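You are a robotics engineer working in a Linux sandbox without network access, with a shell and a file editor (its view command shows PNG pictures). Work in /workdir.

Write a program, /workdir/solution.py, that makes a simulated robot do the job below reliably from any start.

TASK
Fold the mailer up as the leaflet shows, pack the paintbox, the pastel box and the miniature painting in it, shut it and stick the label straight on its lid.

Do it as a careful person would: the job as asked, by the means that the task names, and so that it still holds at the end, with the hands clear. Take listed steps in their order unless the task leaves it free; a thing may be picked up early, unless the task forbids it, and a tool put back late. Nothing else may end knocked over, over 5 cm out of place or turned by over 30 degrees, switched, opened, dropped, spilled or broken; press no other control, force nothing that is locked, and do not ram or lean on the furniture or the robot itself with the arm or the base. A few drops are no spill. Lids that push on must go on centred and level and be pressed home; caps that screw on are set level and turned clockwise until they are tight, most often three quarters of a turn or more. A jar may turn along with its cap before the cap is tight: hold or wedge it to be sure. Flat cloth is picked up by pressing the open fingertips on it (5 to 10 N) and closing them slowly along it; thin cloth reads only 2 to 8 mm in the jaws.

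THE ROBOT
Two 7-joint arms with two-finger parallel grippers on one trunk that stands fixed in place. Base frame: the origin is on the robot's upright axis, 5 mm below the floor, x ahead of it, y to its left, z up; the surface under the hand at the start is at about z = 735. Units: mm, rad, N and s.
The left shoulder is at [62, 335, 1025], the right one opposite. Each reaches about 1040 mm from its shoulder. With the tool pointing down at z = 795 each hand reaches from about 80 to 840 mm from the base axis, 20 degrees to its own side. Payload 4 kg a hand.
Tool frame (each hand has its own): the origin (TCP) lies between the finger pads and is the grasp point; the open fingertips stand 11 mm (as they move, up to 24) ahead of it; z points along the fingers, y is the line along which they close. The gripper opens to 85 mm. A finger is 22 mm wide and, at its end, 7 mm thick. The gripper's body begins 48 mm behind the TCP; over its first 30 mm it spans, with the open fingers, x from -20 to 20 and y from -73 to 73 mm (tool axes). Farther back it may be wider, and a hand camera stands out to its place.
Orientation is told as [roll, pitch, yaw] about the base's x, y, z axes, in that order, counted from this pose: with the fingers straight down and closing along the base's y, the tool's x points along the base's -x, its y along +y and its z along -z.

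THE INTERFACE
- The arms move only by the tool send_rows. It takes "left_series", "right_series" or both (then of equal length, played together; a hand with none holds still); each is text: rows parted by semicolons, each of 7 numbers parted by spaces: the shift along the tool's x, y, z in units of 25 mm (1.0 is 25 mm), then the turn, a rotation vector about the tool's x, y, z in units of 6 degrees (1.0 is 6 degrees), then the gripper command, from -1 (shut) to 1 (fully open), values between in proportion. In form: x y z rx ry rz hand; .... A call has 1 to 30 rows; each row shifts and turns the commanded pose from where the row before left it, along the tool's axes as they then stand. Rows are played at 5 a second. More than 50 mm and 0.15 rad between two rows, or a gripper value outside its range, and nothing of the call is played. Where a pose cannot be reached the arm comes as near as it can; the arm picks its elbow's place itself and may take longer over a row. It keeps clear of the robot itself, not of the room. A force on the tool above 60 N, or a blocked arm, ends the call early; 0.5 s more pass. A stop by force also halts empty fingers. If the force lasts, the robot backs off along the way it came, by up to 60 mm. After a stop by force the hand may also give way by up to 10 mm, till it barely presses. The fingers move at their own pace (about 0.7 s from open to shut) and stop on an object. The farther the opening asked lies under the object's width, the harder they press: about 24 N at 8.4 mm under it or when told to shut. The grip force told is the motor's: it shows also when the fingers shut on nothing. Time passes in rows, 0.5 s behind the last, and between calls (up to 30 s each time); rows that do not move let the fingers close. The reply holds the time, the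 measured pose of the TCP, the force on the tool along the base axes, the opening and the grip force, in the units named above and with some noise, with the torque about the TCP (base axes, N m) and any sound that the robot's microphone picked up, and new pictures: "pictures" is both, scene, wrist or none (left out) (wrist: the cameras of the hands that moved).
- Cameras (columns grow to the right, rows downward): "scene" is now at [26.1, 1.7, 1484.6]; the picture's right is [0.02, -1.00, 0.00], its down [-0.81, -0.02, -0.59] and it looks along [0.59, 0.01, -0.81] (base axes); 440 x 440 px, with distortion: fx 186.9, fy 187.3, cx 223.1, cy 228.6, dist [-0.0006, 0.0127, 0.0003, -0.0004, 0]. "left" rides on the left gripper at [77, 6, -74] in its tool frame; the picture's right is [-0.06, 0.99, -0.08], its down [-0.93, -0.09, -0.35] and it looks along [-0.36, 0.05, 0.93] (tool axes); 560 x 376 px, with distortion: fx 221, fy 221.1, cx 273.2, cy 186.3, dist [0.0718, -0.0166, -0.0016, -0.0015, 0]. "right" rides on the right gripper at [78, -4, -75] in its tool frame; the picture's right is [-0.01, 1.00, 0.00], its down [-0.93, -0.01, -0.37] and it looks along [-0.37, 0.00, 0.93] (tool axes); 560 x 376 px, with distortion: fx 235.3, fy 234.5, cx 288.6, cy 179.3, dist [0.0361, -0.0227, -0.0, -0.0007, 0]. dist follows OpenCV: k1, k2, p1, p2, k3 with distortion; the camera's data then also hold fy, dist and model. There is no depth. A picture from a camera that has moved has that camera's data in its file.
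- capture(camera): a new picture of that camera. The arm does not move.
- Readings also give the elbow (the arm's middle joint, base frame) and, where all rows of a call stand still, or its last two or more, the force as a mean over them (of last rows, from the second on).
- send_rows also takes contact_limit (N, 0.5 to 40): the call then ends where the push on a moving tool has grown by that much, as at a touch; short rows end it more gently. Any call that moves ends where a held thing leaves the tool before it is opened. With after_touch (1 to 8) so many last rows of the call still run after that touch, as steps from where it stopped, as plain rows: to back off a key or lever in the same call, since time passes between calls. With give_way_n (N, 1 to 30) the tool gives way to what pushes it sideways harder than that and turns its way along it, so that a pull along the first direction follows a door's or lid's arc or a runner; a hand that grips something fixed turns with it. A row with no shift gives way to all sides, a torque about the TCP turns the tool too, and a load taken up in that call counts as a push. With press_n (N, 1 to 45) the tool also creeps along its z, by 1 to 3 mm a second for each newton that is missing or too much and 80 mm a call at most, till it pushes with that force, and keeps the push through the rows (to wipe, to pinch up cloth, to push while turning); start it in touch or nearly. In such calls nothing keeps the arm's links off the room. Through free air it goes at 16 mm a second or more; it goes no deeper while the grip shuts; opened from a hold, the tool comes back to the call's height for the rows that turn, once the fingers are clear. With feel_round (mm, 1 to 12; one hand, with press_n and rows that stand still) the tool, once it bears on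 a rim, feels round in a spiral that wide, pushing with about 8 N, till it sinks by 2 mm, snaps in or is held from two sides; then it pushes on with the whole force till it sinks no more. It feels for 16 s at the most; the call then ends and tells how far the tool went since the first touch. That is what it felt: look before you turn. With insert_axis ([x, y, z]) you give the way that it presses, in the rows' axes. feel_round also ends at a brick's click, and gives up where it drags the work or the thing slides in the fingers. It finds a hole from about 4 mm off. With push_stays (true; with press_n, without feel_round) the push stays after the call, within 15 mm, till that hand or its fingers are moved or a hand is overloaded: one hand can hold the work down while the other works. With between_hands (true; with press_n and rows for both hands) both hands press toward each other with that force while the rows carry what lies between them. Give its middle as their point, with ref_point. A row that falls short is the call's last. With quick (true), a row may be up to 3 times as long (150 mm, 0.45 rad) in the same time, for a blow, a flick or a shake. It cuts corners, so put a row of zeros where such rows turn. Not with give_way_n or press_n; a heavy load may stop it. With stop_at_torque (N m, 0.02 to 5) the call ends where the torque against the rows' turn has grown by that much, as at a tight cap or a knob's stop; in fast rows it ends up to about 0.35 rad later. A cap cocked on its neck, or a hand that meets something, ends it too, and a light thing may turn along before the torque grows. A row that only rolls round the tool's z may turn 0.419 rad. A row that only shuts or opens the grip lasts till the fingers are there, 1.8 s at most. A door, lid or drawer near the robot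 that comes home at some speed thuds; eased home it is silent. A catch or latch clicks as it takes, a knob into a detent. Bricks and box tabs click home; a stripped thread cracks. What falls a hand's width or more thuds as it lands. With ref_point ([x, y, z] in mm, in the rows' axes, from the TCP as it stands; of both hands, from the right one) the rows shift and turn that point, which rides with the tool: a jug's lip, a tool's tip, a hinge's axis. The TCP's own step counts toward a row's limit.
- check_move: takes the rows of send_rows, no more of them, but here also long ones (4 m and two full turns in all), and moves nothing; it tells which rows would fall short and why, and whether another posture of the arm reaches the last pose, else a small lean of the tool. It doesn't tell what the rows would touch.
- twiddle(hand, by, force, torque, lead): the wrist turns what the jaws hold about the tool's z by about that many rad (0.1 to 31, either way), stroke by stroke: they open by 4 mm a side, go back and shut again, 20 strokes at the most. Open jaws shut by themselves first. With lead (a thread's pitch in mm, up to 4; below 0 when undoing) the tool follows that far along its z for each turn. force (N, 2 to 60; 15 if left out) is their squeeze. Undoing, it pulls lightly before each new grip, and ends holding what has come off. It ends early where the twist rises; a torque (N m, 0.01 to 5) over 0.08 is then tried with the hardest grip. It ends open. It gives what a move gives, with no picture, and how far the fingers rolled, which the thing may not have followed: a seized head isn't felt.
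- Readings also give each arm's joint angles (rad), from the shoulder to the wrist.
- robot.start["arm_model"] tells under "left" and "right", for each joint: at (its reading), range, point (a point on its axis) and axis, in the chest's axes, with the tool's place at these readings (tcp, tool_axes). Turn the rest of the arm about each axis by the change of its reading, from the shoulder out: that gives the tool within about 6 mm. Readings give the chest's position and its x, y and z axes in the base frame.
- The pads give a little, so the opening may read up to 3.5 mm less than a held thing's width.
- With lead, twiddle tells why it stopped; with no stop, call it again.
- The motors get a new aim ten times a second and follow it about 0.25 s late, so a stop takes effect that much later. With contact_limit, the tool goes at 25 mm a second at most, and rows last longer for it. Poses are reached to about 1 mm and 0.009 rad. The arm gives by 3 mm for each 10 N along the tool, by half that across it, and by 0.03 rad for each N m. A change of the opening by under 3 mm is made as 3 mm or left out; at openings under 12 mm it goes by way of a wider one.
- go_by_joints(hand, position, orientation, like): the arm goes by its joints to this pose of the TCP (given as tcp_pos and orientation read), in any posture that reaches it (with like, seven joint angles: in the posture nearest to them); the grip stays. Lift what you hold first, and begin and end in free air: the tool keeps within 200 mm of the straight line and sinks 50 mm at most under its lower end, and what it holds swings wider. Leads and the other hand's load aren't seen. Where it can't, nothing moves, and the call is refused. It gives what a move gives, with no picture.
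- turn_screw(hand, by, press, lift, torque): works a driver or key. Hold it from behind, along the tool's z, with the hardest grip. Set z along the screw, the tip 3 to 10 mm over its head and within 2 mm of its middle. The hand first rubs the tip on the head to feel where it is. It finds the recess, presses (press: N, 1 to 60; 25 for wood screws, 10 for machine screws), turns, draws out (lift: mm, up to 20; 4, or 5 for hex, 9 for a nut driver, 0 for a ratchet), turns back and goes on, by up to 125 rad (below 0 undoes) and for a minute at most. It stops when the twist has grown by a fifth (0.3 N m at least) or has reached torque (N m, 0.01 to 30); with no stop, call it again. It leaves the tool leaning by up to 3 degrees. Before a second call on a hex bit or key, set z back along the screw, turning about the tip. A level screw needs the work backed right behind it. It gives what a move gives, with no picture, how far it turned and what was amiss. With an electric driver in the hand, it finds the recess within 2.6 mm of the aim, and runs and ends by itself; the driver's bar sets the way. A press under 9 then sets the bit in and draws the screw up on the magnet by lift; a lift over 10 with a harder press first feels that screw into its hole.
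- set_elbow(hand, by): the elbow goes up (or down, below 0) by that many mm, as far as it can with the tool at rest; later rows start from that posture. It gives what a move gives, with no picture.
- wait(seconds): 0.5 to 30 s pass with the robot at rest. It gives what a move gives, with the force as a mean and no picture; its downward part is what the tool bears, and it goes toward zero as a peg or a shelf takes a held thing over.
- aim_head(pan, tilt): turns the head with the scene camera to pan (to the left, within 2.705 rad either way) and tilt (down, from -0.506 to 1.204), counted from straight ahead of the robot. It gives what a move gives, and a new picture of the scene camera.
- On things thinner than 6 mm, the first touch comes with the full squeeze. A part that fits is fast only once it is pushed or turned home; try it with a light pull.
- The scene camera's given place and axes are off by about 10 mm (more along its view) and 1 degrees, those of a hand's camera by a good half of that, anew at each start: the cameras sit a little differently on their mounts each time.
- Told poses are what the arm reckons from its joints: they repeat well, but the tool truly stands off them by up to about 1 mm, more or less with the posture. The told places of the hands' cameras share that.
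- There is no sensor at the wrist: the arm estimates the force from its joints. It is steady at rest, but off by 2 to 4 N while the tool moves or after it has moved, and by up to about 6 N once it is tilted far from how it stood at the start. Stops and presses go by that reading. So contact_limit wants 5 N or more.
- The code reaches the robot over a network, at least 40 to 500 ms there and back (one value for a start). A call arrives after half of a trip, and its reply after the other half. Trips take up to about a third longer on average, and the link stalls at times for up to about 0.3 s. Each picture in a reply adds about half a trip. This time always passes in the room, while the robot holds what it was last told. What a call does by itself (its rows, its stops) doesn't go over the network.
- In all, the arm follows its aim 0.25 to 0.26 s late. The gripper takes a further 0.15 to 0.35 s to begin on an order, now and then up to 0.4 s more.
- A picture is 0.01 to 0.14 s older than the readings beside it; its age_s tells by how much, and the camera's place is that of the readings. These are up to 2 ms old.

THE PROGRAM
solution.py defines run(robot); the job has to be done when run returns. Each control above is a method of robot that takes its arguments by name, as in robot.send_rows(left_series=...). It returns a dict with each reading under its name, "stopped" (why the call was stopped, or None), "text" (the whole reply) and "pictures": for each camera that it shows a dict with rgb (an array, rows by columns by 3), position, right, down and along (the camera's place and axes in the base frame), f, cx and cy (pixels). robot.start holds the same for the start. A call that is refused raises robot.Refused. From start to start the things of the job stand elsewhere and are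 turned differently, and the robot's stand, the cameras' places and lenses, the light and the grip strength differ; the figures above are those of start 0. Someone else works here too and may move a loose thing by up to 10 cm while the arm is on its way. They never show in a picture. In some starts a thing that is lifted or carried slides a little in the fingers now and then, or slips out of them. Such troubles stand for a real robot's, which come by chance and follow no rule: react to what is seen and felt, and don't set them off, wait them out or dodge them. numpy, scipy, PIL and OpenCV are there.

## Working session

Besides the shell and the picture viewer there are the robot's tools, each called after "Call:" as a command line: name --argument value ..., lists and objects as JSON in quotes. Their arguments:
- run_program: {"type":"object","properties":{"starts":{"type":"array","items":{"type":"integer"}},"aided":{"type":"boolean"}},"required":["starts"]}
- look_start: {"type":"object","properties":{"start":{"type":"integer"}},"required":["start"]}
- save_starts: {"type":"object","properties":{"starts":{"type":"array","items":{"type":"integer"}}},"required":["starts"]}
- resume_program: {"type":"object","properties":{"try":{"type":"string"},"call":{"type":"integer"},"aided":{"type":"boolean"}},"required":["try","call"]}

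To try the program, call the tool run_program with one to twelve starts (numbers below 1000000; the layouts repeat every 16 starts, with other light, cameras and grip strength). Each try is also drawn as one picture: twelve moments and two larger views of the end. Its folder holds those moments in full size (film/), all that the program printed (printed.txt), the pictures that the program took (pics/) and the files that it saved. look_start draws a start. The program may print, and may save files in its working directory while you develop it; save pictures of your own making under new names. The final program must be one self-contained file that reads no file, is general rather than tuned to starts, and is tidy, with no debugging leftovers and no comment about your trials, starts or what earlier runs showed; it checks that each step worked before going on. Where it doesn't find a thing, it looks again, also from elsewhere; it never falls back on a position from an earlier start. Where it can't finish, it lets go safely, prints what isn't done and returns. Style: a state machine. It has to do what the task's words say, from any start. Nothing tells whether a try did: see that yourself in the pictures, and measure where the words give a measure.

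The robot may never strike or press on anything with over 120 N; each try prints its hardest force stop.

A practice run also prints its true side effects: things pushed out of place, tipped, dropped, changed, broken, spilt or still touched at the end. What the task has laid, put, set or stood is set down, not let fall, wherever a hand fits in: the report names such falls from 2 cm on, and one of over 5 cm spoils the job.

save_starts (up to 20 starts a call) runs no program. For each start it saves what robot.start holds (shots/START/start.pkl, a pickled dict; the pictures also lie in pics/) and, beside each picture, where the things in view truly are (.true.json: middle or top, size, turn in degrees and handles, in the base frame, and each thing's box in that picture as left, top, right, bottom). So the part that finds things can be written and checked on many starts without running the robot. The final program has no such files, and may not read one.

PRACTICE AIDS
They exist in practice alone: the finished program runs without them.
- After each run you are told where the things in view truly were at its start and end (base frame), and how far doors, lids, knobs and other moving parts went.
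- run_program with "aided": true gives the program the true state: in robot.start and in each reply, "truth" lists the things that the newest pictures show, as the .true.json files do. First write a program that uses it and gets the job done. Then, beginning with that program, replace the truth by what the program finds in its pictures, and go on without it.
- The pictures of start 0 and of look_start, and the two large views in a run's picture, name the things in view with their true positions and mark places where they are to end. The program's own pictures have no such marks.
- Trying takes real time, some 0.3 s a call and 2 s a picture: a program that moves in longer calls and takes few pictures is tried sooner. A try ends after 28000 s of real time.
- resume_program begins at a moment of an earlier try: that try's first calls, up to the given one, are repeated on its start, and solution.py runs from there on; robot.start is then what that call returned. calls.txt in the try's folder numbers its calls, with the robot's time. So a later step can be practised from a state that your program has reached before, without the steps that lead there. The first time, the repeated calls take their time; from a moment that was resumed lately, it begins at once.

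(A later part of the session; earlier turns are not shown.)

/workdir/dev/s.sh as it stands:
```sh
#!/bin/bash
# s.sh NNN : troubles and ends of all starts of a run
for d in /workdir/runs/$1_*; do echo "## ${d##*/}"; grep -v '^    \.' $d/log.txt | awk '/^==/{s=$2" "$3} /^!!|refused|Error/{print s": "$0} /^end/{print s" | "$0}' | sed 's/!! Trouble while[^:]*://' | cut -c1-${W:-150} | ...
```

Call:
run_program --starts '[104,105,107,108,109,110,111,112,113,114,117,118]' --aided true

```text
start 104: the program ran to its end; ended at 51 s after 21 calls; force stops 0; side effects: none; picture: runs/067_start104/film.png
truly, at the start (base frame, mm): mailer middle [593.0, -53.0, 729.0], turned 77.0 degrees; paintbox middle [591.0, 326.0, 736.0], turned 116.0 degrees; mailer inside top [589.0, -52.0, 731.0], turned 77.0 degrees; pastel box middle [499.0, 313.0, 736.0], turned 12.0 degrees; miniature painting middle [400.0, 242.0, 736.0], turned -96.0 degrees; label middle [569.0, -365.0, 803.0], turned -92.0 degrees; mailer left wall top middle [553.0, -220.0, 729.0], turned to 0.0 degrees (shut 90.0, open 0.0); mailer left back ear middle [477.0, -149.0, 729.0], turned to 0.0 degrees (shut 90.0, open 0.0); mailer left outer wall middle [562.0, -183.0, 729.0], turned to -0.0 degrees (shut 90.0, open 0.0); mailer left inner wall middle [545.0, -257.0, 729.0], turned to 0.0 degrees (shut 90.0, open 0.0); leaflet middle [823.0, 405.0, 860.0], turned -71.0 degrees; label feeder middle [605.0, -366.0, 765.0], turned -92.0 degrees; mailer left lid wing middle [389.0, -120.0, 729.0], turned to 0.0 degrees (shut 90.0, open 0.0); mailer right inner wall middle [642.0, 151.0, 729.0], turned to 0.0 degrees (shut 90.0, open 0.0); mailer left front ear middle [654.0, -191.0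, 729.0], turned to -0.0 degrees (shut 90.0, open 0.0); mailer back wall middle [503.0, -31.0, 729.0], turned to -0.0 degrees (shut 90.0, open 0.0)
truly, at the end (base frame, mm): mailer middle [593.0, -53.0, 729.0], turned 77.0 degrees; paintbox middle [591.0, 326.0, 736.0], turned 116.0 degrees; mailer inside top [589.0, -52.0, 731.0], turned 77.0 degrees; pastel box middle [499.0, 313.0, 736.0], turned 12.0 degrees; miniature painting middle [400.0, 242.0, 736.0], turned -96.0 degrees; label middle [569.0, -365.0, 803.0], turned -92.0 degrees
truly, parts that move: mailer left wall top turns from 90 (shut) to 0 (open) degrees: 0 at the start, 0 to 0 on the way, 0 at the end; mailer left back ear turns from 90 (shut) to 0 (open) degrees: 0 at the start, 0 to 0 on the way, 0 at the end; mailer left outer wall turns from 90 (shut) to 0 (open) degrees: -0 at the start, -0 to -0 on the way, -0 at the end; mailer left inner wall turns from 90 (shut) to 0 (open) degrees: 0 at the start, 0 to 0 on the way, 0 at the end; mailer left lid wing turns from 90 (shut) to 0 (open) degrees: 0 at the start, 0 to 0 on the way, 0 at the end; mailer right inner wall turns from 90 (shut) to 0 (open) degrees: 0 at the start, 0 to 0 on the way, 0 at the end; mailer left front ear turns from 90 (shut) to 0 (open) degrees: -0 at the start, -0 to -0 on the way, -0 at the end; mailer back wall turns from 90 (shut) to 0 (open) degrees: -0 at the start, -0 to -0 on the way, -0 at the end

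start 105: the program ran to its end; ended at 583 s after 245 calls; force stops 0; side effects: none; picture: runs/067_start105/film.png
truly, at the start (base frame, mm): mailer middle [438.0, -150.0, 732.0], turned -93.0 degrees; paintbox middle [631.0, 302.0, 739.0], turned -5.0 degrees; mailer inside top [442.0, -150.0, 734.0], turned -93.0 degrees; pastel box middle [715.0, 213.0, 739.0], turned -106.0 degrees; miniature painting middle [696.0, 71.0, 738.0], turned 165.0 degrees; label middle [471.0, -498.0, 806.0], turned -88.0 degrees; label feeder middle [507.0, -497.0, 768.0], turned -88.0 degrees; mailer right lid wing middle [615.0, -274.0, 732.0], turned to 0.0 degrees (shut 90.0, open 0.0); mailer right back ear middle [523.0, -276.0, 732.0], turned to 0.0 degrees (shut 90.0, open 0.0); mailer left inner wall middle [450.0, 59.0, 732.0], turned to 0.0 degrees (shut 90.0, open 0.0); mailer left wall top middle [448.0, 21.0, 732.0], turned to 0.0 degrees (shut 90.0, open 0.0); mailer right inner wall middle [427.0, -359.0, 732.0], turned to 0.0 degrees (shut 90.0, open 0.0); mailer right wall top middle [429.0, -322.0, 732.0], turned to 0.0 degrees (shut 90.0, open 0.0); mailer left back ear middle [536.0, -35.0, 732.0], turned to 0.0 degrees (shut 90.0, open 0.0); mailer left outer wall middle [446.0, -17.0, 732.0], turned to -0.0 degrees (shut 90.0, open 0.0); mailer right outer wall middle [431.0, -284.0, 732.0], turned to -0.0 degrees (shut 90.0, open 0.0)
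truly, at the end (base frame, mm): mailer middle [438.0, -150.0, 732.0], turned -93.0 degrees; paintbox middle [631.0, 302.0, 739.0], turned -5.0 degrees; mailer inside top [442.0, -150.0, 734.0], turned -93.0 degrees; pastel box middle [715.0, 213.0, 739.0], turned -106.0 degrees; miniature painting middle [706.0, 16.0, 738.0], turned 167.0 degrees; label middle [471.0, -498.0, 806.0], turned -88.0 degrees
truly, parts that move: mailer right lid wing turns from 90 (shut) to 0 (open) degrees: 0 at the start, 0 to 0 on the way, 0 at the end; mailer right back ear turns from 90 (shut) to 0 (open) degrees: 0 at the start, 0 to 0 on the way, 0 at the end; mailer left inner wall turns from 90 (shut) to 0 (open) degrees: 0 at the start, 0 to 0 on the way, 0 at the end; mailer left wall top turns from 90 (shut) to 0 (open) degrees: 0 at the start, 0 to 0 on the way, -0 at the end; mailer right inner wall turns from 90 (shut) to 0 (open) degrees: 0 at the start, 0 to 0 on the way, 0 at the end; mailer right wall top turns from 90 (shut) to 0 (open) degrees: 0 at the start, 0 to 0 on the way, 0 at the end; mailer left back ear turns from 90 (shut) to 0 (open) degrees: 0 at the start, 0 to 0 on the way, 0 at the end; mailer left outer wall turns from 90 (shut) to 0 (open) degrees: -0 at the start, -0 to -0 on the way, -0 at the end

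start 107: the program ran to its end; ended at 2361 s after 1170 calls; force stops 0; side effects: none; picture: runs/067_start107/film.png
truly, at the start (base frame, mm): mailer middle [428.0, -232.0, 741.0], turned 30.0 degrees; paintbox middle [681.0, 187.0, 748.0], turned -80.0 degrees; mailer inside top [426.0, -229.0, 743.0], turned 30.0 degrees; pastel box middle [644.0, 45.0, 748.0], turned -7.0 degrees; miniature painting middle [436.0, 155.0, 748.0], turned -22.0 degrees; label middle [259.0, -492.0, 815.0], turned -109.0 degrees; mailer front wall middle [474.0, -312.0, 741.0], turned to 0.0 degrees (shut 90.0, open 0.0); mailer right front ear middle [578.0, -251.0, 741.0], turned to -0.0 degrees (shut 90.0, open 0.0); mailer left front ear middle [369.0, -372.0, 741.0], turned to -0.0 degrees (shut 90.0, open 0.0); mailer right lid wing middle [434.0, -17.0, 741.0], turned to 0.0 degrees (shut 90.0, open 0.0); mailer right outer wall middle [544.0, -165.0, 741.0], turned to -0.0 degrees (shut 90.0, open 0.0); mailer left outer wall middle [313.0, -299.0, 741.0], turned to -0.0 degrees (shut 90.0, open 0.0); label feeder middle [292.0, -503.0, 777.0], turned -109.0 degrees; mailer right wall top middle [577.0, -146.0, 741.0], turned to 0.0 degrees (shut 90.0, open 0.0); mailer left wall top middle [279.0, -318.0, 741.0], turned to -0.0 degrees (shut 90.0, open 0.0); mailer right back ear middle [487.0, -93.0, 741.0], turned to 0.0 degrees (shut 90.0, open 0.0)
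truly, at the end (base frame, mm): mailer middle [530.0, -1.0, 741.0], turned -90.0 degrees; label middle [259.0, -492.0, 815.0], turned -109.0 degrees; label feeder middle [292.0, -503.0, 777.0], turned -109.0 degrees
truly, parts that move: mailer front wall turns from 90 (shut) to 0 (open) degrees: 0 at the start, 0 to 146.3 on the way, 90.9 at the end; mailer right front ear turns from 90 (shut) to 0 (open) degrees: -0 at the start, -22.4 to 154.3 on the way, 89.5 at the end; mailer left front ear turns from 90 (shut) to 0 (open) degrees: -0 at the start, -22.4 to 150.7 on the way, 89.5 at the end; mailer right lid wing turns from 90 (shut) to 0 (open) degrees: 0 at the start, 0 to 155.5 on the way, 91.5 at the end; mailer right outer wall turns from 90 (shut) to 0 (open) degrees: -0 at the start, -0 to 90.3 on the way, 89.6 at the end; mailer left outer wall turns from 90 (shut) to 0 (open) degrees: -0 at the start, -0.1 to 90.3 on the way, 89.6 at the end; mailer right wall top turns from 90 (shut) to 0 (open) degrees: 0 at the start, -0.1 to 98.7 on the way, 92.8 at the end; mailer left wall top turns from 90 (shut) to 0 (open) degrees: -0 at the start, -0.2 to 99.1 on the way, 83.5 at the end

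start 108: the program ran to its end; ended at 2294 s after 1052 calls; force stops 0; side effects: none; picture: runs/067_start108/film.png
truly, at the start (base frame, mm): mailer middle [565.0, -97.0, 725.0], turned 19.0 degrees; paintbox middle [393.0, 423.0, 732.0], turned 73.0 degrees; mailer inside top [564.0, -93.0, 726.0], turned 19.0 degrees; pastel box middle [631.0, 289.0, 731.0], turned 127.0 degrees; miniature painting middle [520.0, 314.0, 731.0], turned -115.0 degrees; label middle [497.0, -370.0, 798.0], turned -59.0 degrees; mailer front wall middle [595.0, -184.0, 725.0], turned to 0.0 degrees (shut 90.0, open 0.0); mailer left outer wall middle [439.0, -140.0, 725.0], turned to -0.0 degrees (shut 90.0, open 0.0); mailer back wall middle [535.0, -10.0, 725.0], turned to -0.0 degrees (shut 90.0, open 0.0); mailer left front ear middle [480.0, -222.0, 725.0], turned to -0.0 degrees (shut 90.0, open 0.0); mailer left back ear middle [421.0, -50.0, 725.0], turned to 0.0 degrees (shut 90.0, open 0.0); mailer left wall top middle [402.0, -153.0, 725.0], turned to 0.0 degrees (shut 90.0, open 0.0); mailer right outer wall middle [691.0, -54.0, 725.0], turned to -0.0 degrees (shut 90.0, open 0.0); mailer left inner wall middle [367.0, -165.0, 725.0], turned to 0.0 degrees (shut 90.0, open 0.0); mailer right front ear middle [708.0, -144.0, 725.0], turned to -0.0 degrees (shut 90.0, open 0.0); mailer right back ear middle [650.0, 28.0, 725.0], turned to 0.0 degrees (shut 90.0, open 0.0)
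truly, at the end (base frame, mm): mailer middle [575.0, 20.0, 725.0], turned -99.0 degrees; paintbox middle [564.0, 26.0, 765.0], turned -99.0 degrees; label middle [497.0, -370.0, 798.0], turned -59.0 degrees
truly, parts that move: mailer front wall turns from 90 (shut) to 0 (open) degrees: 0 at the start, 0 to 145.9 on the way, 90.9 at the end; mailer left outer wall turns from 90 (shut) to 0 (open) degrees: -0 at the start, -0.4 to 90.3 on the way, 89.7 at the end; mailer back wall turns from 90 (shut) to 0 (open) degrees: -0 at the start, -0 to 148.4 on the way, 91.1 at the end; mailer left front ear turns from 90 (shut) to 0 (open) degrees: -0 at the start, -21.7 to 153.8 on the way, 89.5 at the end; mailer left back ear turns from 90 (shut) to 0 (open) degrees: 0 at the start, -28.1 to 152.7 on the way, 89.5 at the end; mailer left wall top turns from 90 (shut) to 0 (open) degrees: 0 at the start, -0.2 to 99.1 on the way, 81.7 at the end; mailer right outer wall turns from 90 (shut) to 0 (open) degrees: -0 at the start, -0 to 90.3 on the way, 89.6 at the end; mailer left inner wall turns from 90 (shut) to 0 (open) degrees: 0 at the start, 0 to 110.3 on the way, 97.6 at the end

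start 109: the program ran to its end; ended at 2029 s after 1006 calls; force stops 0; side effects: none; picture: runs/067_start109/film.png
truly, at the start (base frame, mm): mailer middle [481.0, -44.0, 729.0], turned -90.0 degrees; paintbox middle [386.0, 335.0, 735.0], turned 157.0 degrees; mailer inside top [485.0, -44.0, 731.0], turned -90.0 degrees; pastel box middle [543.0, 290.0, 736.0], turned 163.0 degrees; miniature painting middle [665.0, 156.0, 735.0], turned -76.0 degrees; label middle [646.0, -337.0, 803.0], turned -49.0 degrees; mailer left inner wall middle [481.0, 166.0, 729.0], turned to 0.0 degrees (shut 90.0, open 0.0); mailer left wall top middle [481.0, 128.0, 729.0], turned to 0.0 degrees (shut 90.0, open 0.0); mailer left outer wall middle [481.0, 90.0, 729.0], turned to -0.0 degrees (shut 90.0, open 0.0); mailer left back ear middle [572.0, 77.0, 729.0], turned to 0.0 degrees (shut 90.0, open 0.0); mailer left front ear middle [390.0, 77.0, 729.0], turned to -0.0 degrees (shut 90.0, open 0.0); mailer left lid wing middle [664.0, 70.0, 729.0], turned to 0.0 degrees (shut 90.0, open 0.0); mailer right front ear middle [390.0, -164.0, 729.0], turned to -0.0 degrees (shut 90.0, open 0.0); mailer right outer wall middle [481.0, -177.0, 729.0], turned to -0.0 degrees (shut 90.0, open 0.0); mailer right wall top middle [481.0, -215.0, 729.0], turned to 0.0 degrees (shut 90.0, open 0.0); mailer right inner wall middle [481.0, -253.0, 729.0], turned to 0.0 degrees (shut 90.0, open 0.0)
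truly, at the end (base frame, mm): mailer middle [620.0, 42.0, 729.0], turned -89.0 degrees; paintbox middle [620.0, 45.0, 769.0], turned 90.0 degrees; label middle [646.0, -337.0, 803.0], turned -49.0 degrees
truly, parts that move: mailer left inner wall turns from 90 (shut) to 0 (open) degrees: 0 at the start, 0 to 110.2 on the way, 93.5 at the end; mailer left wall top turns from 90 (shut) to 0 (open) degrees: 0 at the start, -0.3 to 99.2 on the way, 85.9 at the end; mailer left outer wall turns from 90 (shut) to 0 (open) degrees: -0 at the start, -0 to 90.3 on the way, 89.6 at the end; mailer left back ear turns from 90 (shut) to 0 (open) degrees: 0 at the start, -27.8 to 152 on the way, 89.5 at the end; mailer left front ear turns from 90 (shut) to 0 (open) degrees: -0 at the start, -23.8 to 155 on the way, 89.5 at the end; mailer left lid wing turns from 90 (shut) to 0 (open) degrees: 0 at the start, 0 to 160.2 on the way, 95.6 at the end; mailer right front ear turns from 90 (shut) to 0 (open) degrees: -0 at the start, -23.8 to 155.7 on the way, 89.5 at the end; mailer right outer wall turns from 90 (shut) to 0 (open) degrees: -0 at the start, -0 to 90.4 on the way, 89.6 at the end

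start 110: the program ran to its end; ended at 1757 s after 938 calls; force stops 0; side effects: none; picture: runs/067_start110/film.png
truly, at the start (base frame, mm): mailer middle [499.0, 38.0, 731.0], turned -89.0 degrees; paintbox middle [554.0, 481.0, 737.0], turned 165.0 degrees; mailer inside top [503.0, 38.0, 732.0], turned -89.0 degrees; pastel box middle [639.0, 267.0, 737.0], turned 90.0 degrees; miniature painting middle [419.0, 342.0, 738.0], turned 105.0 degrees; label middle [488.0, -299.0, 804.0], turned -98.0 degrees; mailer right outer wall middle [502.0, -95.0, 731.0], turned to -0.0 degrees (shut 90.0, open 0.0); mailer right wall top middle [502.0, -134.0, 731.0], turned to 0.0 degrees (shut 90.0, open 0.0); mailer right back ear middle [593.0, -81.0, 731.0], turned to 0.0 degrees (shut 90.0, open 0.0); mailer right inner wall middle [503.0, -171.0, 731.0], turned to 0.0 degrees (shut 90.0, open 0.0); mailer right front ear middle [410.0, -84.0, 731.0], turned to -0.0 degrees (shut 90.0, open 0.0); mailer back wall middle [592.0, 40.0, 731.0], turned to -0.0 degrees (shut 90.0, open 0.0); mailer right lid wing middle [685.0, -71.0, 731.0], turned to 0.0 degrees (shut 90.0, open 0.0); label feeder middle [523.0, -304.0, 767.0], turned -98.0 degrees; mailer front wall middle [407.0, 36.0, 731.0], turned to 0.0 degrees (shut 90.0, open 0.0); mailer left inner wall middle [495.0, 248.0, 731.0], turned to 0.0 degrees (shut 90.0, open 0.0)
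truly, at the end (base frame, mm): label middle [495.0, 0.0, 800.0], turned -78.0 degrees
truly, parts that move: mailer right outer wall turns from 90 (shut) to 0 (open) degrees: -0 at the start, -0 to 90.4 on the way, 89.6 at the end; mailer right wall top turns from 90 (shut) to 0 (open) degrees: 0 at the start, -0.1 to 98.7 on the way, 87.9 at the end; mailer right back ear turns from 90 (shut) to 0 (open) degrees: 0 at the start, -27 to 159.4 on the way, 89.5 at the end; mailer right inner wall turns from 90 (shut) to 0 (open) degrees: 0 at the start, 0 to 109.9 on the way, 91.5 at the end; mailer right front ear turns from 90 (shut) to 0 (open) degrees: -0 at the start, -20.5 to 152.7 on the way, 89.5 at the end; mailer back wall turns from 90 (shut) to 0 (open) degrees: -0 at the start, -0 to 147.5 on the way, 90.9 at the end; mailer right lid wing turns from 90 (shut) to 0 (open) degrees: 0 at the start, 0 to 156.6 on the way, 92.4 at the end; mailer front wall turns from 90 (shut) to 0 (open) degrees: 0 at the start, 0 to 145.5 on the way, 89.4 at the end

start 111: the program ran to its end; ended at 1559 s after 784 calls; force stops 0; side effects: none; picture: runs/067_start111/film.png
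truly, at the start (base frame, mm): mailer middle [397.0, -26.0, 728.0], turned -89.0 degrees; paintbox middle [585.0, 221.0, 734.0], turned -107.0 degrees; mailer inside top [401.0, -26.0, 729.0], turned -89.0 degrees; pastel box middle [473.0, 367.0, 734.0], turned -70.0 degrees; miniature painting middle [643.0, 422.0, 735.0], turned 37.0 degrees; label middle [447.0, -392.0, 801.0], turned -101.0 degrees; mailer back wall middle [490.0, -25.0, 728.0], turned to -0.0 degrees (shut 90.0, open 0.0); mailer right back ear middle [490.0, -145.0, 728.0], turned to 0.0 degrees (shut 90.0, open 0.0); mailer right outer wall middle [399.0, -160.0, 728.0], turned to -0.0 degrees (shut 90.0, open 0.0); mailer right wall top middle [400.0, -198.0, 728.0], turned to 0.0 degrees (shut 90.0, open 0.0); mailer lid middle [581.0, -23.0, 728.0], turned to -0.0 degrees (shut 90.0, open 0.0); mailer right lid wing middle [582.0, -136.0, 728.0], turned to 0.0 degrees (shut 90.0, open 0.0); mailer front wall middle [305.0, -27.0, 728.0], turned to 0.0 degrees (shut 90.0, open 0.0); mailer right front ear middle [308.0, -148.0, 728.0], turned to -0.0 degrees (shut 90.0, open 0.0); mailer right inner wall middle [401.0, -236.0, 728.0], turned to 0.0 degrees (shut 90.0, open 0.0); mailer left back ear middle [486.0, 96.0, 728.0], turned to 0.0 degrees (shut 90.0, open 0.0)
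truly, at the end (base frame, mm): mailer middle [472.0, 32.0, 728.0], turned -82.0 degrees; paintbox middle [386.0, 562.0, 734.0], turned -107.0 degrees; mailer inside top [476.0, 33.0, 729.0], turned -82.0 degrees; pastel box middle [473.0, 427.0, 734.0], turned -70.0 degrees; miniature painting middle [644.0, 425.0, 735.0], turned 50.0 degrees; label middle [447.0, -392.0, 801.0], turned -101.0 degrees
truly, parts that move: mailer back wall turns from 90 (shut) to 0 (open) degrees: -0 at the start, -0 to 148.1 on the way, 89.4 at the end; mailer right back ear turns from 90 (shut) to 0 (open) degrees: 0 at the start, -27.8 to 156.5 on the way, 89.5 at the end; mailer right outer wall turns from 90 (shut) to 0 (open) degrees: -0 at the start, -0 to 90.3 on the way, 89.6 at the end; mailer right wall top turns from 90 (shut) to 0 (open) degrees: 0 at the start, -0.1 to 98.8 on the way, 93.6 at the end; mailer lid turns from 90 (shut) to 0 (open) degrees: -0 at the start, -0 to 9.6 on the way, 0.2 at the end; mailer right lid wing turns from 90 (shut) to 0 (open) degrees: 0 at the start, 0 to 0 on the way, 0 at the end; mailer front wall turns from 90 (shut) to 0 (open) degrees: 0 at the start, 0 to 145.4 on the way, 89.4 at the end; mailer right front ear turns from 90 (shut) to 0 (open) degrees: -0 at the start, -20.3 to 155.1 on the way, 89.5 at the end

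start 112: the program ran to its end; ended at 2191 s after 1066 calls; force stops 0; side effects: none; picture: runs/067_start112/film.png
truly, at the start (base frame, mm): mailer middle [557.0, 91.0, 737.0], turned -127.0 degrees; paintbox middle [356.0, 318.0, 744.0], turned 103.0 degrees; mailer inside top [560.0, 89.0, 738.0], turned -127.0 degrees; pastel box middle [558.0, 418.0, 743.0], turned 17.0 degrees; miniature painting middle [462.0, 380.0, 743.0], turned 172.0 degrees; label middle [511.0, -239.0, 810.0], turned -100.0 degrees; mailer left front ear middle [558.0, 242.0, 737.0], turned to -0.0 degrees (shut 90.0, open 0.0); mailer right front ear middle [411.0, 51.0, 737.0], turned to -0.0 degrees (shut 90.0, open 0.0); mailer right wall top middle [453.0, -45.0, 737.0], turned to 0.0 degrees (shut 90.0, open 0.0); mailer right inner wall middle [430.0, -75.0, 737.0], turned to 0.0 degrees (shut 90.0, open 0.0); mailer right outer wall middle [476.0, -15.0, 737.0], turned to -0.0 degrees (shut 90.0, open 0.0); mailer left inner wall middle [684.0, 258.0, 737.0], turned to 0.0 degrees (shut 90.0, open 0.0); mailer left wall top middle [661.0, 228.0, 737.0], turned to 0.0 degrees (shut 90.0, open 0.0); mailer left outer wall middle [638.0, 197.0, 737.0], turned to -0.0 degrees (shut 90.0, open 0.0); mailer front wall middle [484.0, 147.0, 737.0], turned to 0.0 degrees (shut 90.0, open 0.0); mailer right back ear middle [556.0, -60.0, 737.0], turned to 0.0 degrees (shut 90.0, open 0.0)
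truly, at the end (base frame, mm): mailer middle [576.0, 30.0, 737.0], turned -94.0 degrees; label middle [511.0, -239.0, 810.0], turned -100.0 degrees
truly, parts that move: mailer left front ear turns from 90 (shut) to 0 (open) degrees: -0 at the start, -22.3 to 155.5 on the way, 89.5 at the end; mailer right front ear turns from 90 (shut) to 0 (open) degrees: -0 at the start, -22.3 to 155 on the way, 89.5 at the end; mailer right wall top turns from 90 (shut) to 0 (open) degrees: 0 at the start, -0.5 to 98.9 on the way, 85.4 at the end; mailer right inner wall turns from 90 (shut) to 0 (open) degrees: 0 at the start, 0 to 110 on the way, 94 at the end; mailer right outer wall turns from 90 (shut) to 0 (open) degrees: -0 at the start, -0 to 90.3 on the way, 89.6 at the end; mailer left inner wall turns from 90 (shut) to 0 (open) degrees: 0 at the start, 0 to 109.6 on the way, 96.9 at the end; mailer left wall top turns from 90 (shut) to 0 (open) degrees: 0 at the start, -0.1 to 99.2 on the way, 82.5 at the end; mailer left outer wall turns from 90 (shut) to 0 (open) degrees: -0 at the start, -0.2 to 90.3 on the way, 89.7 at the end

start 113: the program ran to its end; ended at 2438 s after 1129 calls; force stops 0; side effects: none; picture: runs/067_start113/film.png
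truly, at the start (base frame, mm): mailer middle [604.0, -268.0, 725.0], turned 83.0 degrees; paintbox middle [571.0, 197.0, 731.0], turned -72.0 degrees; mailer inside top [600.0, -267.0, 726.0], turned 83.0 degrees; pastel box middle [598.0, 55.0, 732.0], turned 107.0 degrees; miniature painting middle [460.0, 154.0, 731.0], turned 58.0 degrees; label middle [379.0, -497.0, 798.0], turned -107.0 degrees; label feeder middle [413.0, -507.0, 761.0], turned -107.0 degrees; mailer left wall top middle [582.0, -438.0, 725.0], turned to 0.0 degrees (shut 90.0, open 0.0); mailer left inner wall middle [577.0, -475.0, 725.0], turned to 0.0 degrees (shut 90.0, open 0.0); mailer left outer wall middle [587.0, -400.0, 725.0], turned to -0.0 degrees (shut 90.0, open 0.0); mailer left back ear middle [498.0, -376.0, 725.0], turned to 0.0 degrees (shut 90.0, open 0.0); mailer left front ear middle [679.0, -399.0, 725.0], turned to -0.0 degrees (shut 90.0, open 0.0); mailer left lid wing middle [408.0, -356.0, 725.0], turned to 0.0 degrees (shut 90.0, open 0.0); mailer back wall middle [512.0, -256.0, 725.0], turned to -0.0 degrees (shut 90.0, open 0.0); mailer right lid wing middle [437.0, -132.0, 725.0], turned to 0.0 degrees (shut 90.0, open 0.0); mailer right back ear middle [529.0, -136.0, 725.0], turned to 0.0 degrees (shut 90.0, open 0.0)
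truly, at the end (base frame, mm): mailer middle [580.0, 33.0, 725.0], turned -92.0 degrees; label middle [379.0, -497.0, 798.0], turned -107.0 degrees; label feeder middle [413.0, -507.0, 761.0], turned -107.0 degrees
truly, parts that move: mailer left wall top turns from 90 (shut) to 0 (open) degrees: 0 at the start, -0.2 to 99.1 on the way, 82.4 at the end; mailer left inner wall turns from 90 (shut) to 0 (open) degrees: 0 at the start, 0 to 110.1 on the way, 96.9 at the end; mailer left outer wall turns from 90 (shut) to 0 (open) degrees: -0 at the start, -0.2 to 90.3 on the way, 89.7 at the end; mailer left back ear turns from 90 (shut) to 0 (open) degrees: 0 at the start, -27.8 to 152.3 on the way, 89.5 at the end; mailer left front ear turns from 90 (shut) to 0 (open) degrees: -0 at the start, -22.2 to 153.8 on the way, 89.5 at the end; mailer left lid wing turns from 90 (shut) to 0 (open) degrees: 0 at the start, 0 to 157.8 on the way, 93.1 at the end; mailer back wall turns from 90 (shut) to 0 (open) degrees: -0 at the start, -0 to 148.2 on the way, 91.1 at the end; mailer right lid wing turns from 90 (shut) to 0 (open) degrees: 0 at the start, 0 to 155.1 on the way, 91.8 at the end

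start 114: the program ran to its end; ended at 53 s after 21 calls; force stops 0; side effects: none; picture: runs/067_start114/film.png
truly, at the start (base frame, mm): mailer middle [590.0, 252.0, 733.0], turned -180.0 degrees; paintbox middle [557.0, 462.0, 739.0], turned 157.0 degrees; mailer inside top [590.0, 248.0, 734.0], turned -180.0 degrees; pastel box middle [395.0, 534.0, 740.0], turned -127.0 degrees; miniature painting middle [398.0, 388.0, 740.0], turned -76.0 degrees; label middle [476.0, -143.0, 806.0], turned -75.0 degrees; mailer right lid wing middle [478.0, 68.0, 733.0], turned to 0.0 degrees (shut 90.0, open 0.0); label feeder middle [511.0, -134.0, 769.0], turned -75.0 degrees; mailer right back ear middle [470.0, 160.0, 733.0], turned to 0.0 degrees (shut 90.0, open 0.0); mailer tuck flap middle [591.0, -19.0, 733.0], turned to -0.0 degrees (shut 90.0, open 0.0); mailer lid middle [591.0, 68.0, 733.0], turned to -0.0 degrees (shut 90.0, open 0.0); mailer right front ear middle [469.0, 343.0, 733.0], turned to -0.0 degrees (shut 90.0, open 0.0); mailer right inner wall middle [381.0, 251.0, 733.0], turned to 0.0 degrees (shut 90.0, open 0.0); mailer right wall top middle [418.0, 251.0, 733.0], turned to 0.0 degrees (shut 90.0, open 0.0); mailer front wall middle [590.0, 344.0, 733.0], turned to 0.0 degrees (shut 90.0, open 0.0); mailer right outer wall middle [457.0, 251.0, 733.0], turned to -0.0 degrees (shut 90.0, open 0.0)
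truly, at the end (base frame, mm): mailer middle [590.0, 252.0, 733.0], turned -180.0 degrees; paintbox middle [557.0, 462.0, 739.0], turned 157.0 degrees; mailer inside top [590.0, 248.0, 734.0], turned -180.0 degrees; pastel box middle [395.0, 534.0, 740.0], turned -127.0 degrees; miniature painting middle [398.0, 388.0, 740.0], turned -76.0 degrees; label middle [476.0, -143.0, 806.0], turned -75.0 degrees
truly, parts that move: mailer right lid wing turns from 90 (shut) to 0 (open) degrees: 0 at the start, 0 to 0 on the way, 0 at the end; mailer right back ear turns from 90 (shut) to 0 (open) degrees: 0 at the start, 0 to 0 on the way, 0 at the end; mailer tuck flap turns from 90 (shut) to 0 (open) degrees: -0 at the start, -0 to -0 on the way, -0 at the end; mailer lid turns from 90 (shut) to 0 (open) degrees: -0 at the start, -0 to -0 on the way, -0 at the end; mailer right front ear turns from 90 (shut) to 0 (open) degrees: -0 at the start, -0 to -0 on the way, -0 at the end; mailer right inner wall turns from 90 (shut) to 0 (open) degrees: 0 at the start, 0 to 0 on the way, 0 at the end; mailer right wall top turns from 90 (shut) to 0 (open) degrees: 0 at the start, 0 to 0 on the way, 0 at the end; mailer front wall turns from 90 (shut) to 0 (open) degrees: 0 at the start, 0 to 0 on the way, 0 at the end

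start 117: the program ran to its end; ended at 2144 s after 996 calls; force stops 0; side effects: none; picture: runs/067_start117/film.png
truly, at the start (base frame, mm): mailer middle [535.0, 22.0, 739.0], turned -95.0 degrees; paintbox middle [368.0, 270.0, 745.0], turned 91.0 degrees; mailer inside top [539.0, 21.0, 740.0], turned -95.0 degrees; pastel box middle [536.0, 298.0, 745.0], turned -179.0 degrees; miniature painting middle [442.0, 503.0, 745.0], turned 52.0 degrees; label middle [305.0, -342.0, 812.0], turned -97.0 degrees; mailer right front ear middle [433.0, -91.0, 739.0], turned to -0.0 degrees (shut 90.0, open 0.0); mailer front wall middle [443.0, 29.0, 739.0], turned to 0.0 degrees (shut 90.0, open 0.0); mailer right outer wall middle [523.0, -111.0, 739.0], turned to -0.0 degrees (shut 90.0, open 0.0); mailer right wall top middle [520.0, -150.0, 739.0], turned to 0.0 degrees (shut 90.0, open 0.0); mailer right inner wall middle [517.0, -187.0, 739.0], turned to 0.0 degrees (shut 90.0, open 0.0); mailer right back ear middle [615.0, -106.0, 739.0], turned to 0.0 degrees (shut 90.0, open 0.0); mailer back wall middle [627.0, 14.0, 739.0], turned to -0.0 degrees (shut 90.0, open 0.0); mailer left front ear middle [454.0, 149.0, 739.0], turned to -0.0 degrees (shut 90.0, open 0.0); mailer left outer wall middle [546.0, 155.0, 739.0], turned to -0.0 degrees (shut 90.0, open 0.0); mailer left inner wall middle [552.0, 230.0, 739.0], turned to 0.0 degrees (shut 90.0, open 0.0)
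truly, at the end (base frame, mm): mailer middle [632.0, 42.0, 739.0], turned -87.0 degrees; label middle [305.0, -342.0, 812.0], turned -97.0 degrees
truly, parts that move: mailer right front ear turns from 90 (shut) to 0 (open) degrees: -0 at the start, -21.8 to 153.9 on the way, 89.5 at the end; mailer front wall turns from 90 (shut) to 0 (open) degrees: 0 at the start, 0 to 145.9 on the way, 90.9 at the end; mailer right outer wall turns from 90 (shut) to 0 (open) degrees: -0 at the start, -0 to 90.3 on the way, 89.6 at the end; mailer right wall top turns from 90 (shut) to 0 (open) degrees: 0 at the start, -0.1 to 98.9 on the way, 86 at the end; mailer right inner wall turns from 90 (shut) to 0 (open) degrees: 0 at the start, 0 to 110.4 on the way, 93.4 at the end; mailer right back ear turns from 90 (shut) to 0 (open) degrees: 0 at the start, -27.8 to 156.7 on the way, 89.5 at the end; mailer back wall turns from 90 (shut) to 0 (open) degrees: -0 at the start, -0 to 148.1 on the way, 91.1 at the end; mailer left front ear turns from 90 (shut) to 0 (open) degrees: -0 at the start, -21.8 to 153.7 on the way, 89.5 at the end

start 118: the program ran to its end; ended at 2020 s after 1053 calls; force stops 0; side effects: none; picture: runs/067_start118/film.png
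truly, at the start (base frame, mm): mailer middle [544.0, -17.0, 722.0], turned 30.0 degrees; paintbox middle [325.0, 456.0, 729.0], turned 131.0 degrees; mailer inside top [542.0, -13.0, 724.0], turned 30.0 degrees; pastel box middle [488.0, 319.0, 728.0], turned 54.0 degrees; miniature painting middle [631.0, 293.0, 729.0], turned -132.0 degrees; label middle [312.0, -288.0, 796.0], turned -116.0 degrees; mailer tuck flap middle [410.0, 218.0, 722.0], turned to -0.0 degrees (shut 90.0, open 0.0); mailer left outer wall middle [428.0, -83.0, 722.0], turned to -0.0 degrees (shut 90.0, open 0.0); mailer left wall top middle [395.0, -102.0, 722.0], turned to 0.0 degrees (shut 90.0, open 0.0); mailer right lid wing middle [552.0, 198.0, 722.0], turned to 0.0 degrees (shut 90.0, open 0.0); mailer left front ear middle [484.0, -156.0, 722.0], turned to -0.0 degrees (shut 90.0, open 0.0); mailer left back ear middle [394.0, 3.0, 722.0], turned to 0.0 degrees (shut 90.0, open 0.0); mailer left inner wall middle [362.0, -120.0, 722.0], turned to 0.0 degrees (shut 90.0, open 0.0); mailer front wall middle [590.0, -97.0, 722.0], turned to 0.0 degrees (shut 90.0, open 0.0); mailer back wall middle [498.0, 64.0, 722.0], turned to -0.0 degrees (shut 90.0, open 0.0); mailer lid middle [453.0, 143.0, 722.0], turned to -0.0 degrees (shut 90.0, open 0.0)
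truly, at the end (base frame, mm): mailer middle [560.0, 46.0, 722.0], turned -76.0 degrees; paintbox middle [553.0, 47.0, 764.0], turned 102.0 degrees; label middle [312.0, -288.0, 796.0], turned -116.0 degrees
truly, parts that move: mailer tuck flap turns from 90 (shut) to 0 (open) degrees: -0 at the start, -0.1 to 116.9 on the way, 53.8 at the end; mailer left outer wall turns from 90 (shut) to 0 (open) degrees: -0 at the start, -0 to 90.3 on the way, 89.7 at the end; mailer left wall top turns from 90 (shut) to 0 (open) degrees: 0 at the start, -0.4 to 99.2 on the way, 82.9 at the end; mailer right lid wing turns from 90 (shut) to 0 (open) degrees: 0 at the start, 0 to 155.4 on the way, 91.6 at the end; mailer left front ear turns from 90 (shut) to 0 (open) degrees: -0 at the start, -20.2 to 153.8 on the way, 89.5 at the end; mailer left back ear turns from 90 (shut) to 0 (open) degrees: 0 at the start, -27.2 to 151.3 on the way, 89.5 at the end; mailer left inner wall turns from 90 (shut) to 0 (open) degrees: 0 at the start, 0 to 110.3 on the way, 96.5 at the end; mailer front wall turns from 90 (shut) to 0 (open) degrees: 0 at the start, 0 to 145.3 on the way, 90.9 at the end
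```

```bash
cd /workdir && ls && dev/s.sh 067 2>&1 | head -150
```

```text
dev
pics
runs
shots
solution.py
start0
t1.py
t2.py
t3.py
t4.py
t5.py
t6.py
## 067_start104
SURVEY #0:  no flat blank is to be seen
SURVEY #6:  no flat blank is to be seen
SURVEY #9:  no flat blank is to be seen
SURVEY #12:  no flat blank is to be seen
SURVEY #15:  no flat blank is to be seen
SURVEY #18:  no flat blank is to be seen
SURVEY #18: AttributeError: 'NoneType' object has no attribute 'top'
SURVEY #18 | end #21 t50 real 47236..47288 cpu 13
## 067_start105
MAKE_ROOM #56:  the miniature painting slipped out of the fingers
MAKE_ROOM #85:  the fingers did not get hold of the miniature painting
MAKE_ROOM #120:  the miniature painting has moved
MAKE_ROOM #143:  the fingers did not get hold of the miniature painting
MAKE_ROOM #180:  the fingers did not get hold of the miniature painting
MAKE_ROOM #217:  the fingers did not get hold of the miniature painting
MAKE_ROOM #217: !! Not done: moving the goods out of the blank's way; sliding the blank into reach; raising the front wall; raising the back wall; cre
MAKE_ROOM #217 | end #245 t582 real 47299..48255 cpu 116
## 067_start107
SURVEY #0:  no flat blank is to be seen
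RAISE_BACK #229:  the back wall still lies flat
PACK_PAINTBOX #779:  stopped in row 6 (left hand): the held thing left the tool; the commanded pose is now the measured one
SHUT #938:  the lid is not down
SHUT #983:  the lid is not down
SHUT #1016:  the lid is not down
SHUT #1054:  the lid is not down
SHUT #1095:  the lid is not down
SHUT #1136:  the lid is not down
SHUT #1136: !! Not done: shutting the lid; peeling the label off; laying the label on the lid; tacking the label down and letting go of it; pressing t
SHUT #1136 | end #1170 t2361 real 47267..50727 cpu 233
## 067_start108
CREASE_TUCK #797:    refused go_by_joints it found no way there; nothing moved
SHUT #824:  the lid is not down
SHUT #868:  the lid is not down
SHUT #902:  the lid is not down
SHUT #942:  the lid is not down
SHUT #982:  the lid is not down
SHUT #1020:  the lid is not down
SHUT #1020: !! Not done: shutting the lid; peeling the label off; laying the label on the lid; tacking the label down and letting go of it; pressing t
SHUT #1020 | end #1050 t2294 real 47267..50623 cpu 206
## 067_start109
SHUT #799:  the lid is not down
SHUT #842:  the lid is not down
SHUT #875:  the lid is not down
SHUT #907:  the lid is not down
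SHUT #939:  the lid is not down
SHUT #976:  the lid is not down
SHUT #976: !! Not done: shutting the lid; peeling the label off; laying the label on the lid; tacking the label down and letting go of it; pressing th
SHUT #976 | end #1006 t2029 real 47298..50279 cpu 191
## 067_start110
CREASE_TUCK #791:    refused go_by_joints it found no way there; nothing moved
FINISH #934: !! The mailer is packed, shut and labelled.
FINISH #934 | end #936 t1757 real 47235..49980 cpu 148
## 067_start111
RIGHT_SIDE #423:  the tabs did not click home
PACK_PAINTING #642:  stopped in row 3 (left hand): the held thing left the tool; the commanded pose is now the measured one
PACK_PAINTING #680:  stopped in row 3 (left hand): the held thing left the tool; the commanded pose is now the measured one
PACK_PAINTING #702:  stopped in row 3 (left hand): the held thing left the tool; the commanded pose is now the measured one
PACK_PAINTING #727:  stopped in row 5 (left hand): the force on the tool changed by as much as was asked; the commanded pose now lies on the row's lin
PACK_PAINTING #750:  stopped in row 3 (left hand): the held thing left the tool; the commanded pose is now the measured one
PACK_PAINTING #771:  stopped in row 5 (left hand): the force on the tool changed by as much as was asked; the commanded pose now lies on the row's lin
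PACK_PAINTING #771: !! Not done: packing the miniature painting; packing the pastel box; packing the paintbox; creasing the lid's first wing; creasing
PACK_PAINTING #771 | end #784 t1559 real 47268..49712 cpu 158
## 067_start112
MAKE_ROOM #48:  stopped in row 5 (left hand): the held thing left the tool; the commanded pose is now the measured one
PACK_PAINTBOX #728:    refused go_by_joints it found no way there; nothing moved
CREASE_TUCK #827:    refused go_by_joints it found no way there; nothing moved
SHUT #854:  the lid is not down
SHUT #899:  the lid is not down
SHUT #932:  the lid is not down
SHUT #963:  the lid is not down
SHUT #995:  the lid is not down
SHUT #1032:  the lid is not down
SHUT #1032: !! Not done: shutting the lid; peeling the label off; laying the label on the lid; tacking the label down and letting go of it; pressing t
SHUT #1032 | end #1062 t2191 real 47234..50394 cpu 189
## 067_start113
LEFT_EARS #562:    refused go_by_joints it found no way there; nothing moved
CREASE_TUCK #852:    refused go_by_joints it found no way there; nothing moved
SHUT #878:  the lid is not down
SHUT #948:  the lid is not down
SHUT #983:  the lid is not down
SHUT #1018:  the lid is not down
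SHUT #1056:  the lid is not down
SHUT #1094:  the lid is not down
SHUT #1094: !! Not done: shutting the lid; peeling the label off; laying the label on the lid; tacking the label down and letting go of it; pressing t
SHUT #1094 | end #1126 t2438 real 47300..50751 cpu 243
## 067_start114
SURVEY #0:  no flat blank is to be seen
SURVEY #6:  no flat blank is to be seen
SURVEY #9:  no flat blank is to be seen
SURVEY #12:  no flat blank is to be seen
SURVEY #15:  no flat blank is to be seen
SURVEY #18:  no flat blank is to be seen
SURVEY #18: AttributeError: 'NoneType' object has no attribute 'top'
SURVEY #18 | end #21 t52 real 47297..47367 cpu 15
## 067_start117
MAKE_ROOM #47:  the pastel box has moved
SHUT #786:  the lid is not down
SHUT #828:  the lid is not down
SHUT #861:  the lid is not down
SHUT #893:  the lid is not down
SHUT #929:  the lid is not down
SHUT #966:  the lid is not down
SHUT #966: !! Not done: shutting the lid; peeling the label off; laying the label on the lid; tacking the label down and letting go of it; pressing th
SHUT #966 | end #996 t2144 real 47265..50342 cpu 206
## 067_start118
CALIBRATE #6:    refused go_by_joints it found no way there; nothing moved
SHUT #857:  the lid is not down
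SHUT #899:  the lid is not down
SHUT #939:  the lid is not down
SHUT #968:  the lid is not down
SHUT #1000:  the lid is not down
SHUT #1029:  the lid is not down
SHUT #1029: !! Not done: shutting the lid; peeling the label off; laying the label on the lid; tacking the label down and letting go of it; pressing t
SHUT #1029 | end #1052 t2020 real 47236..50239 cpu 211
```

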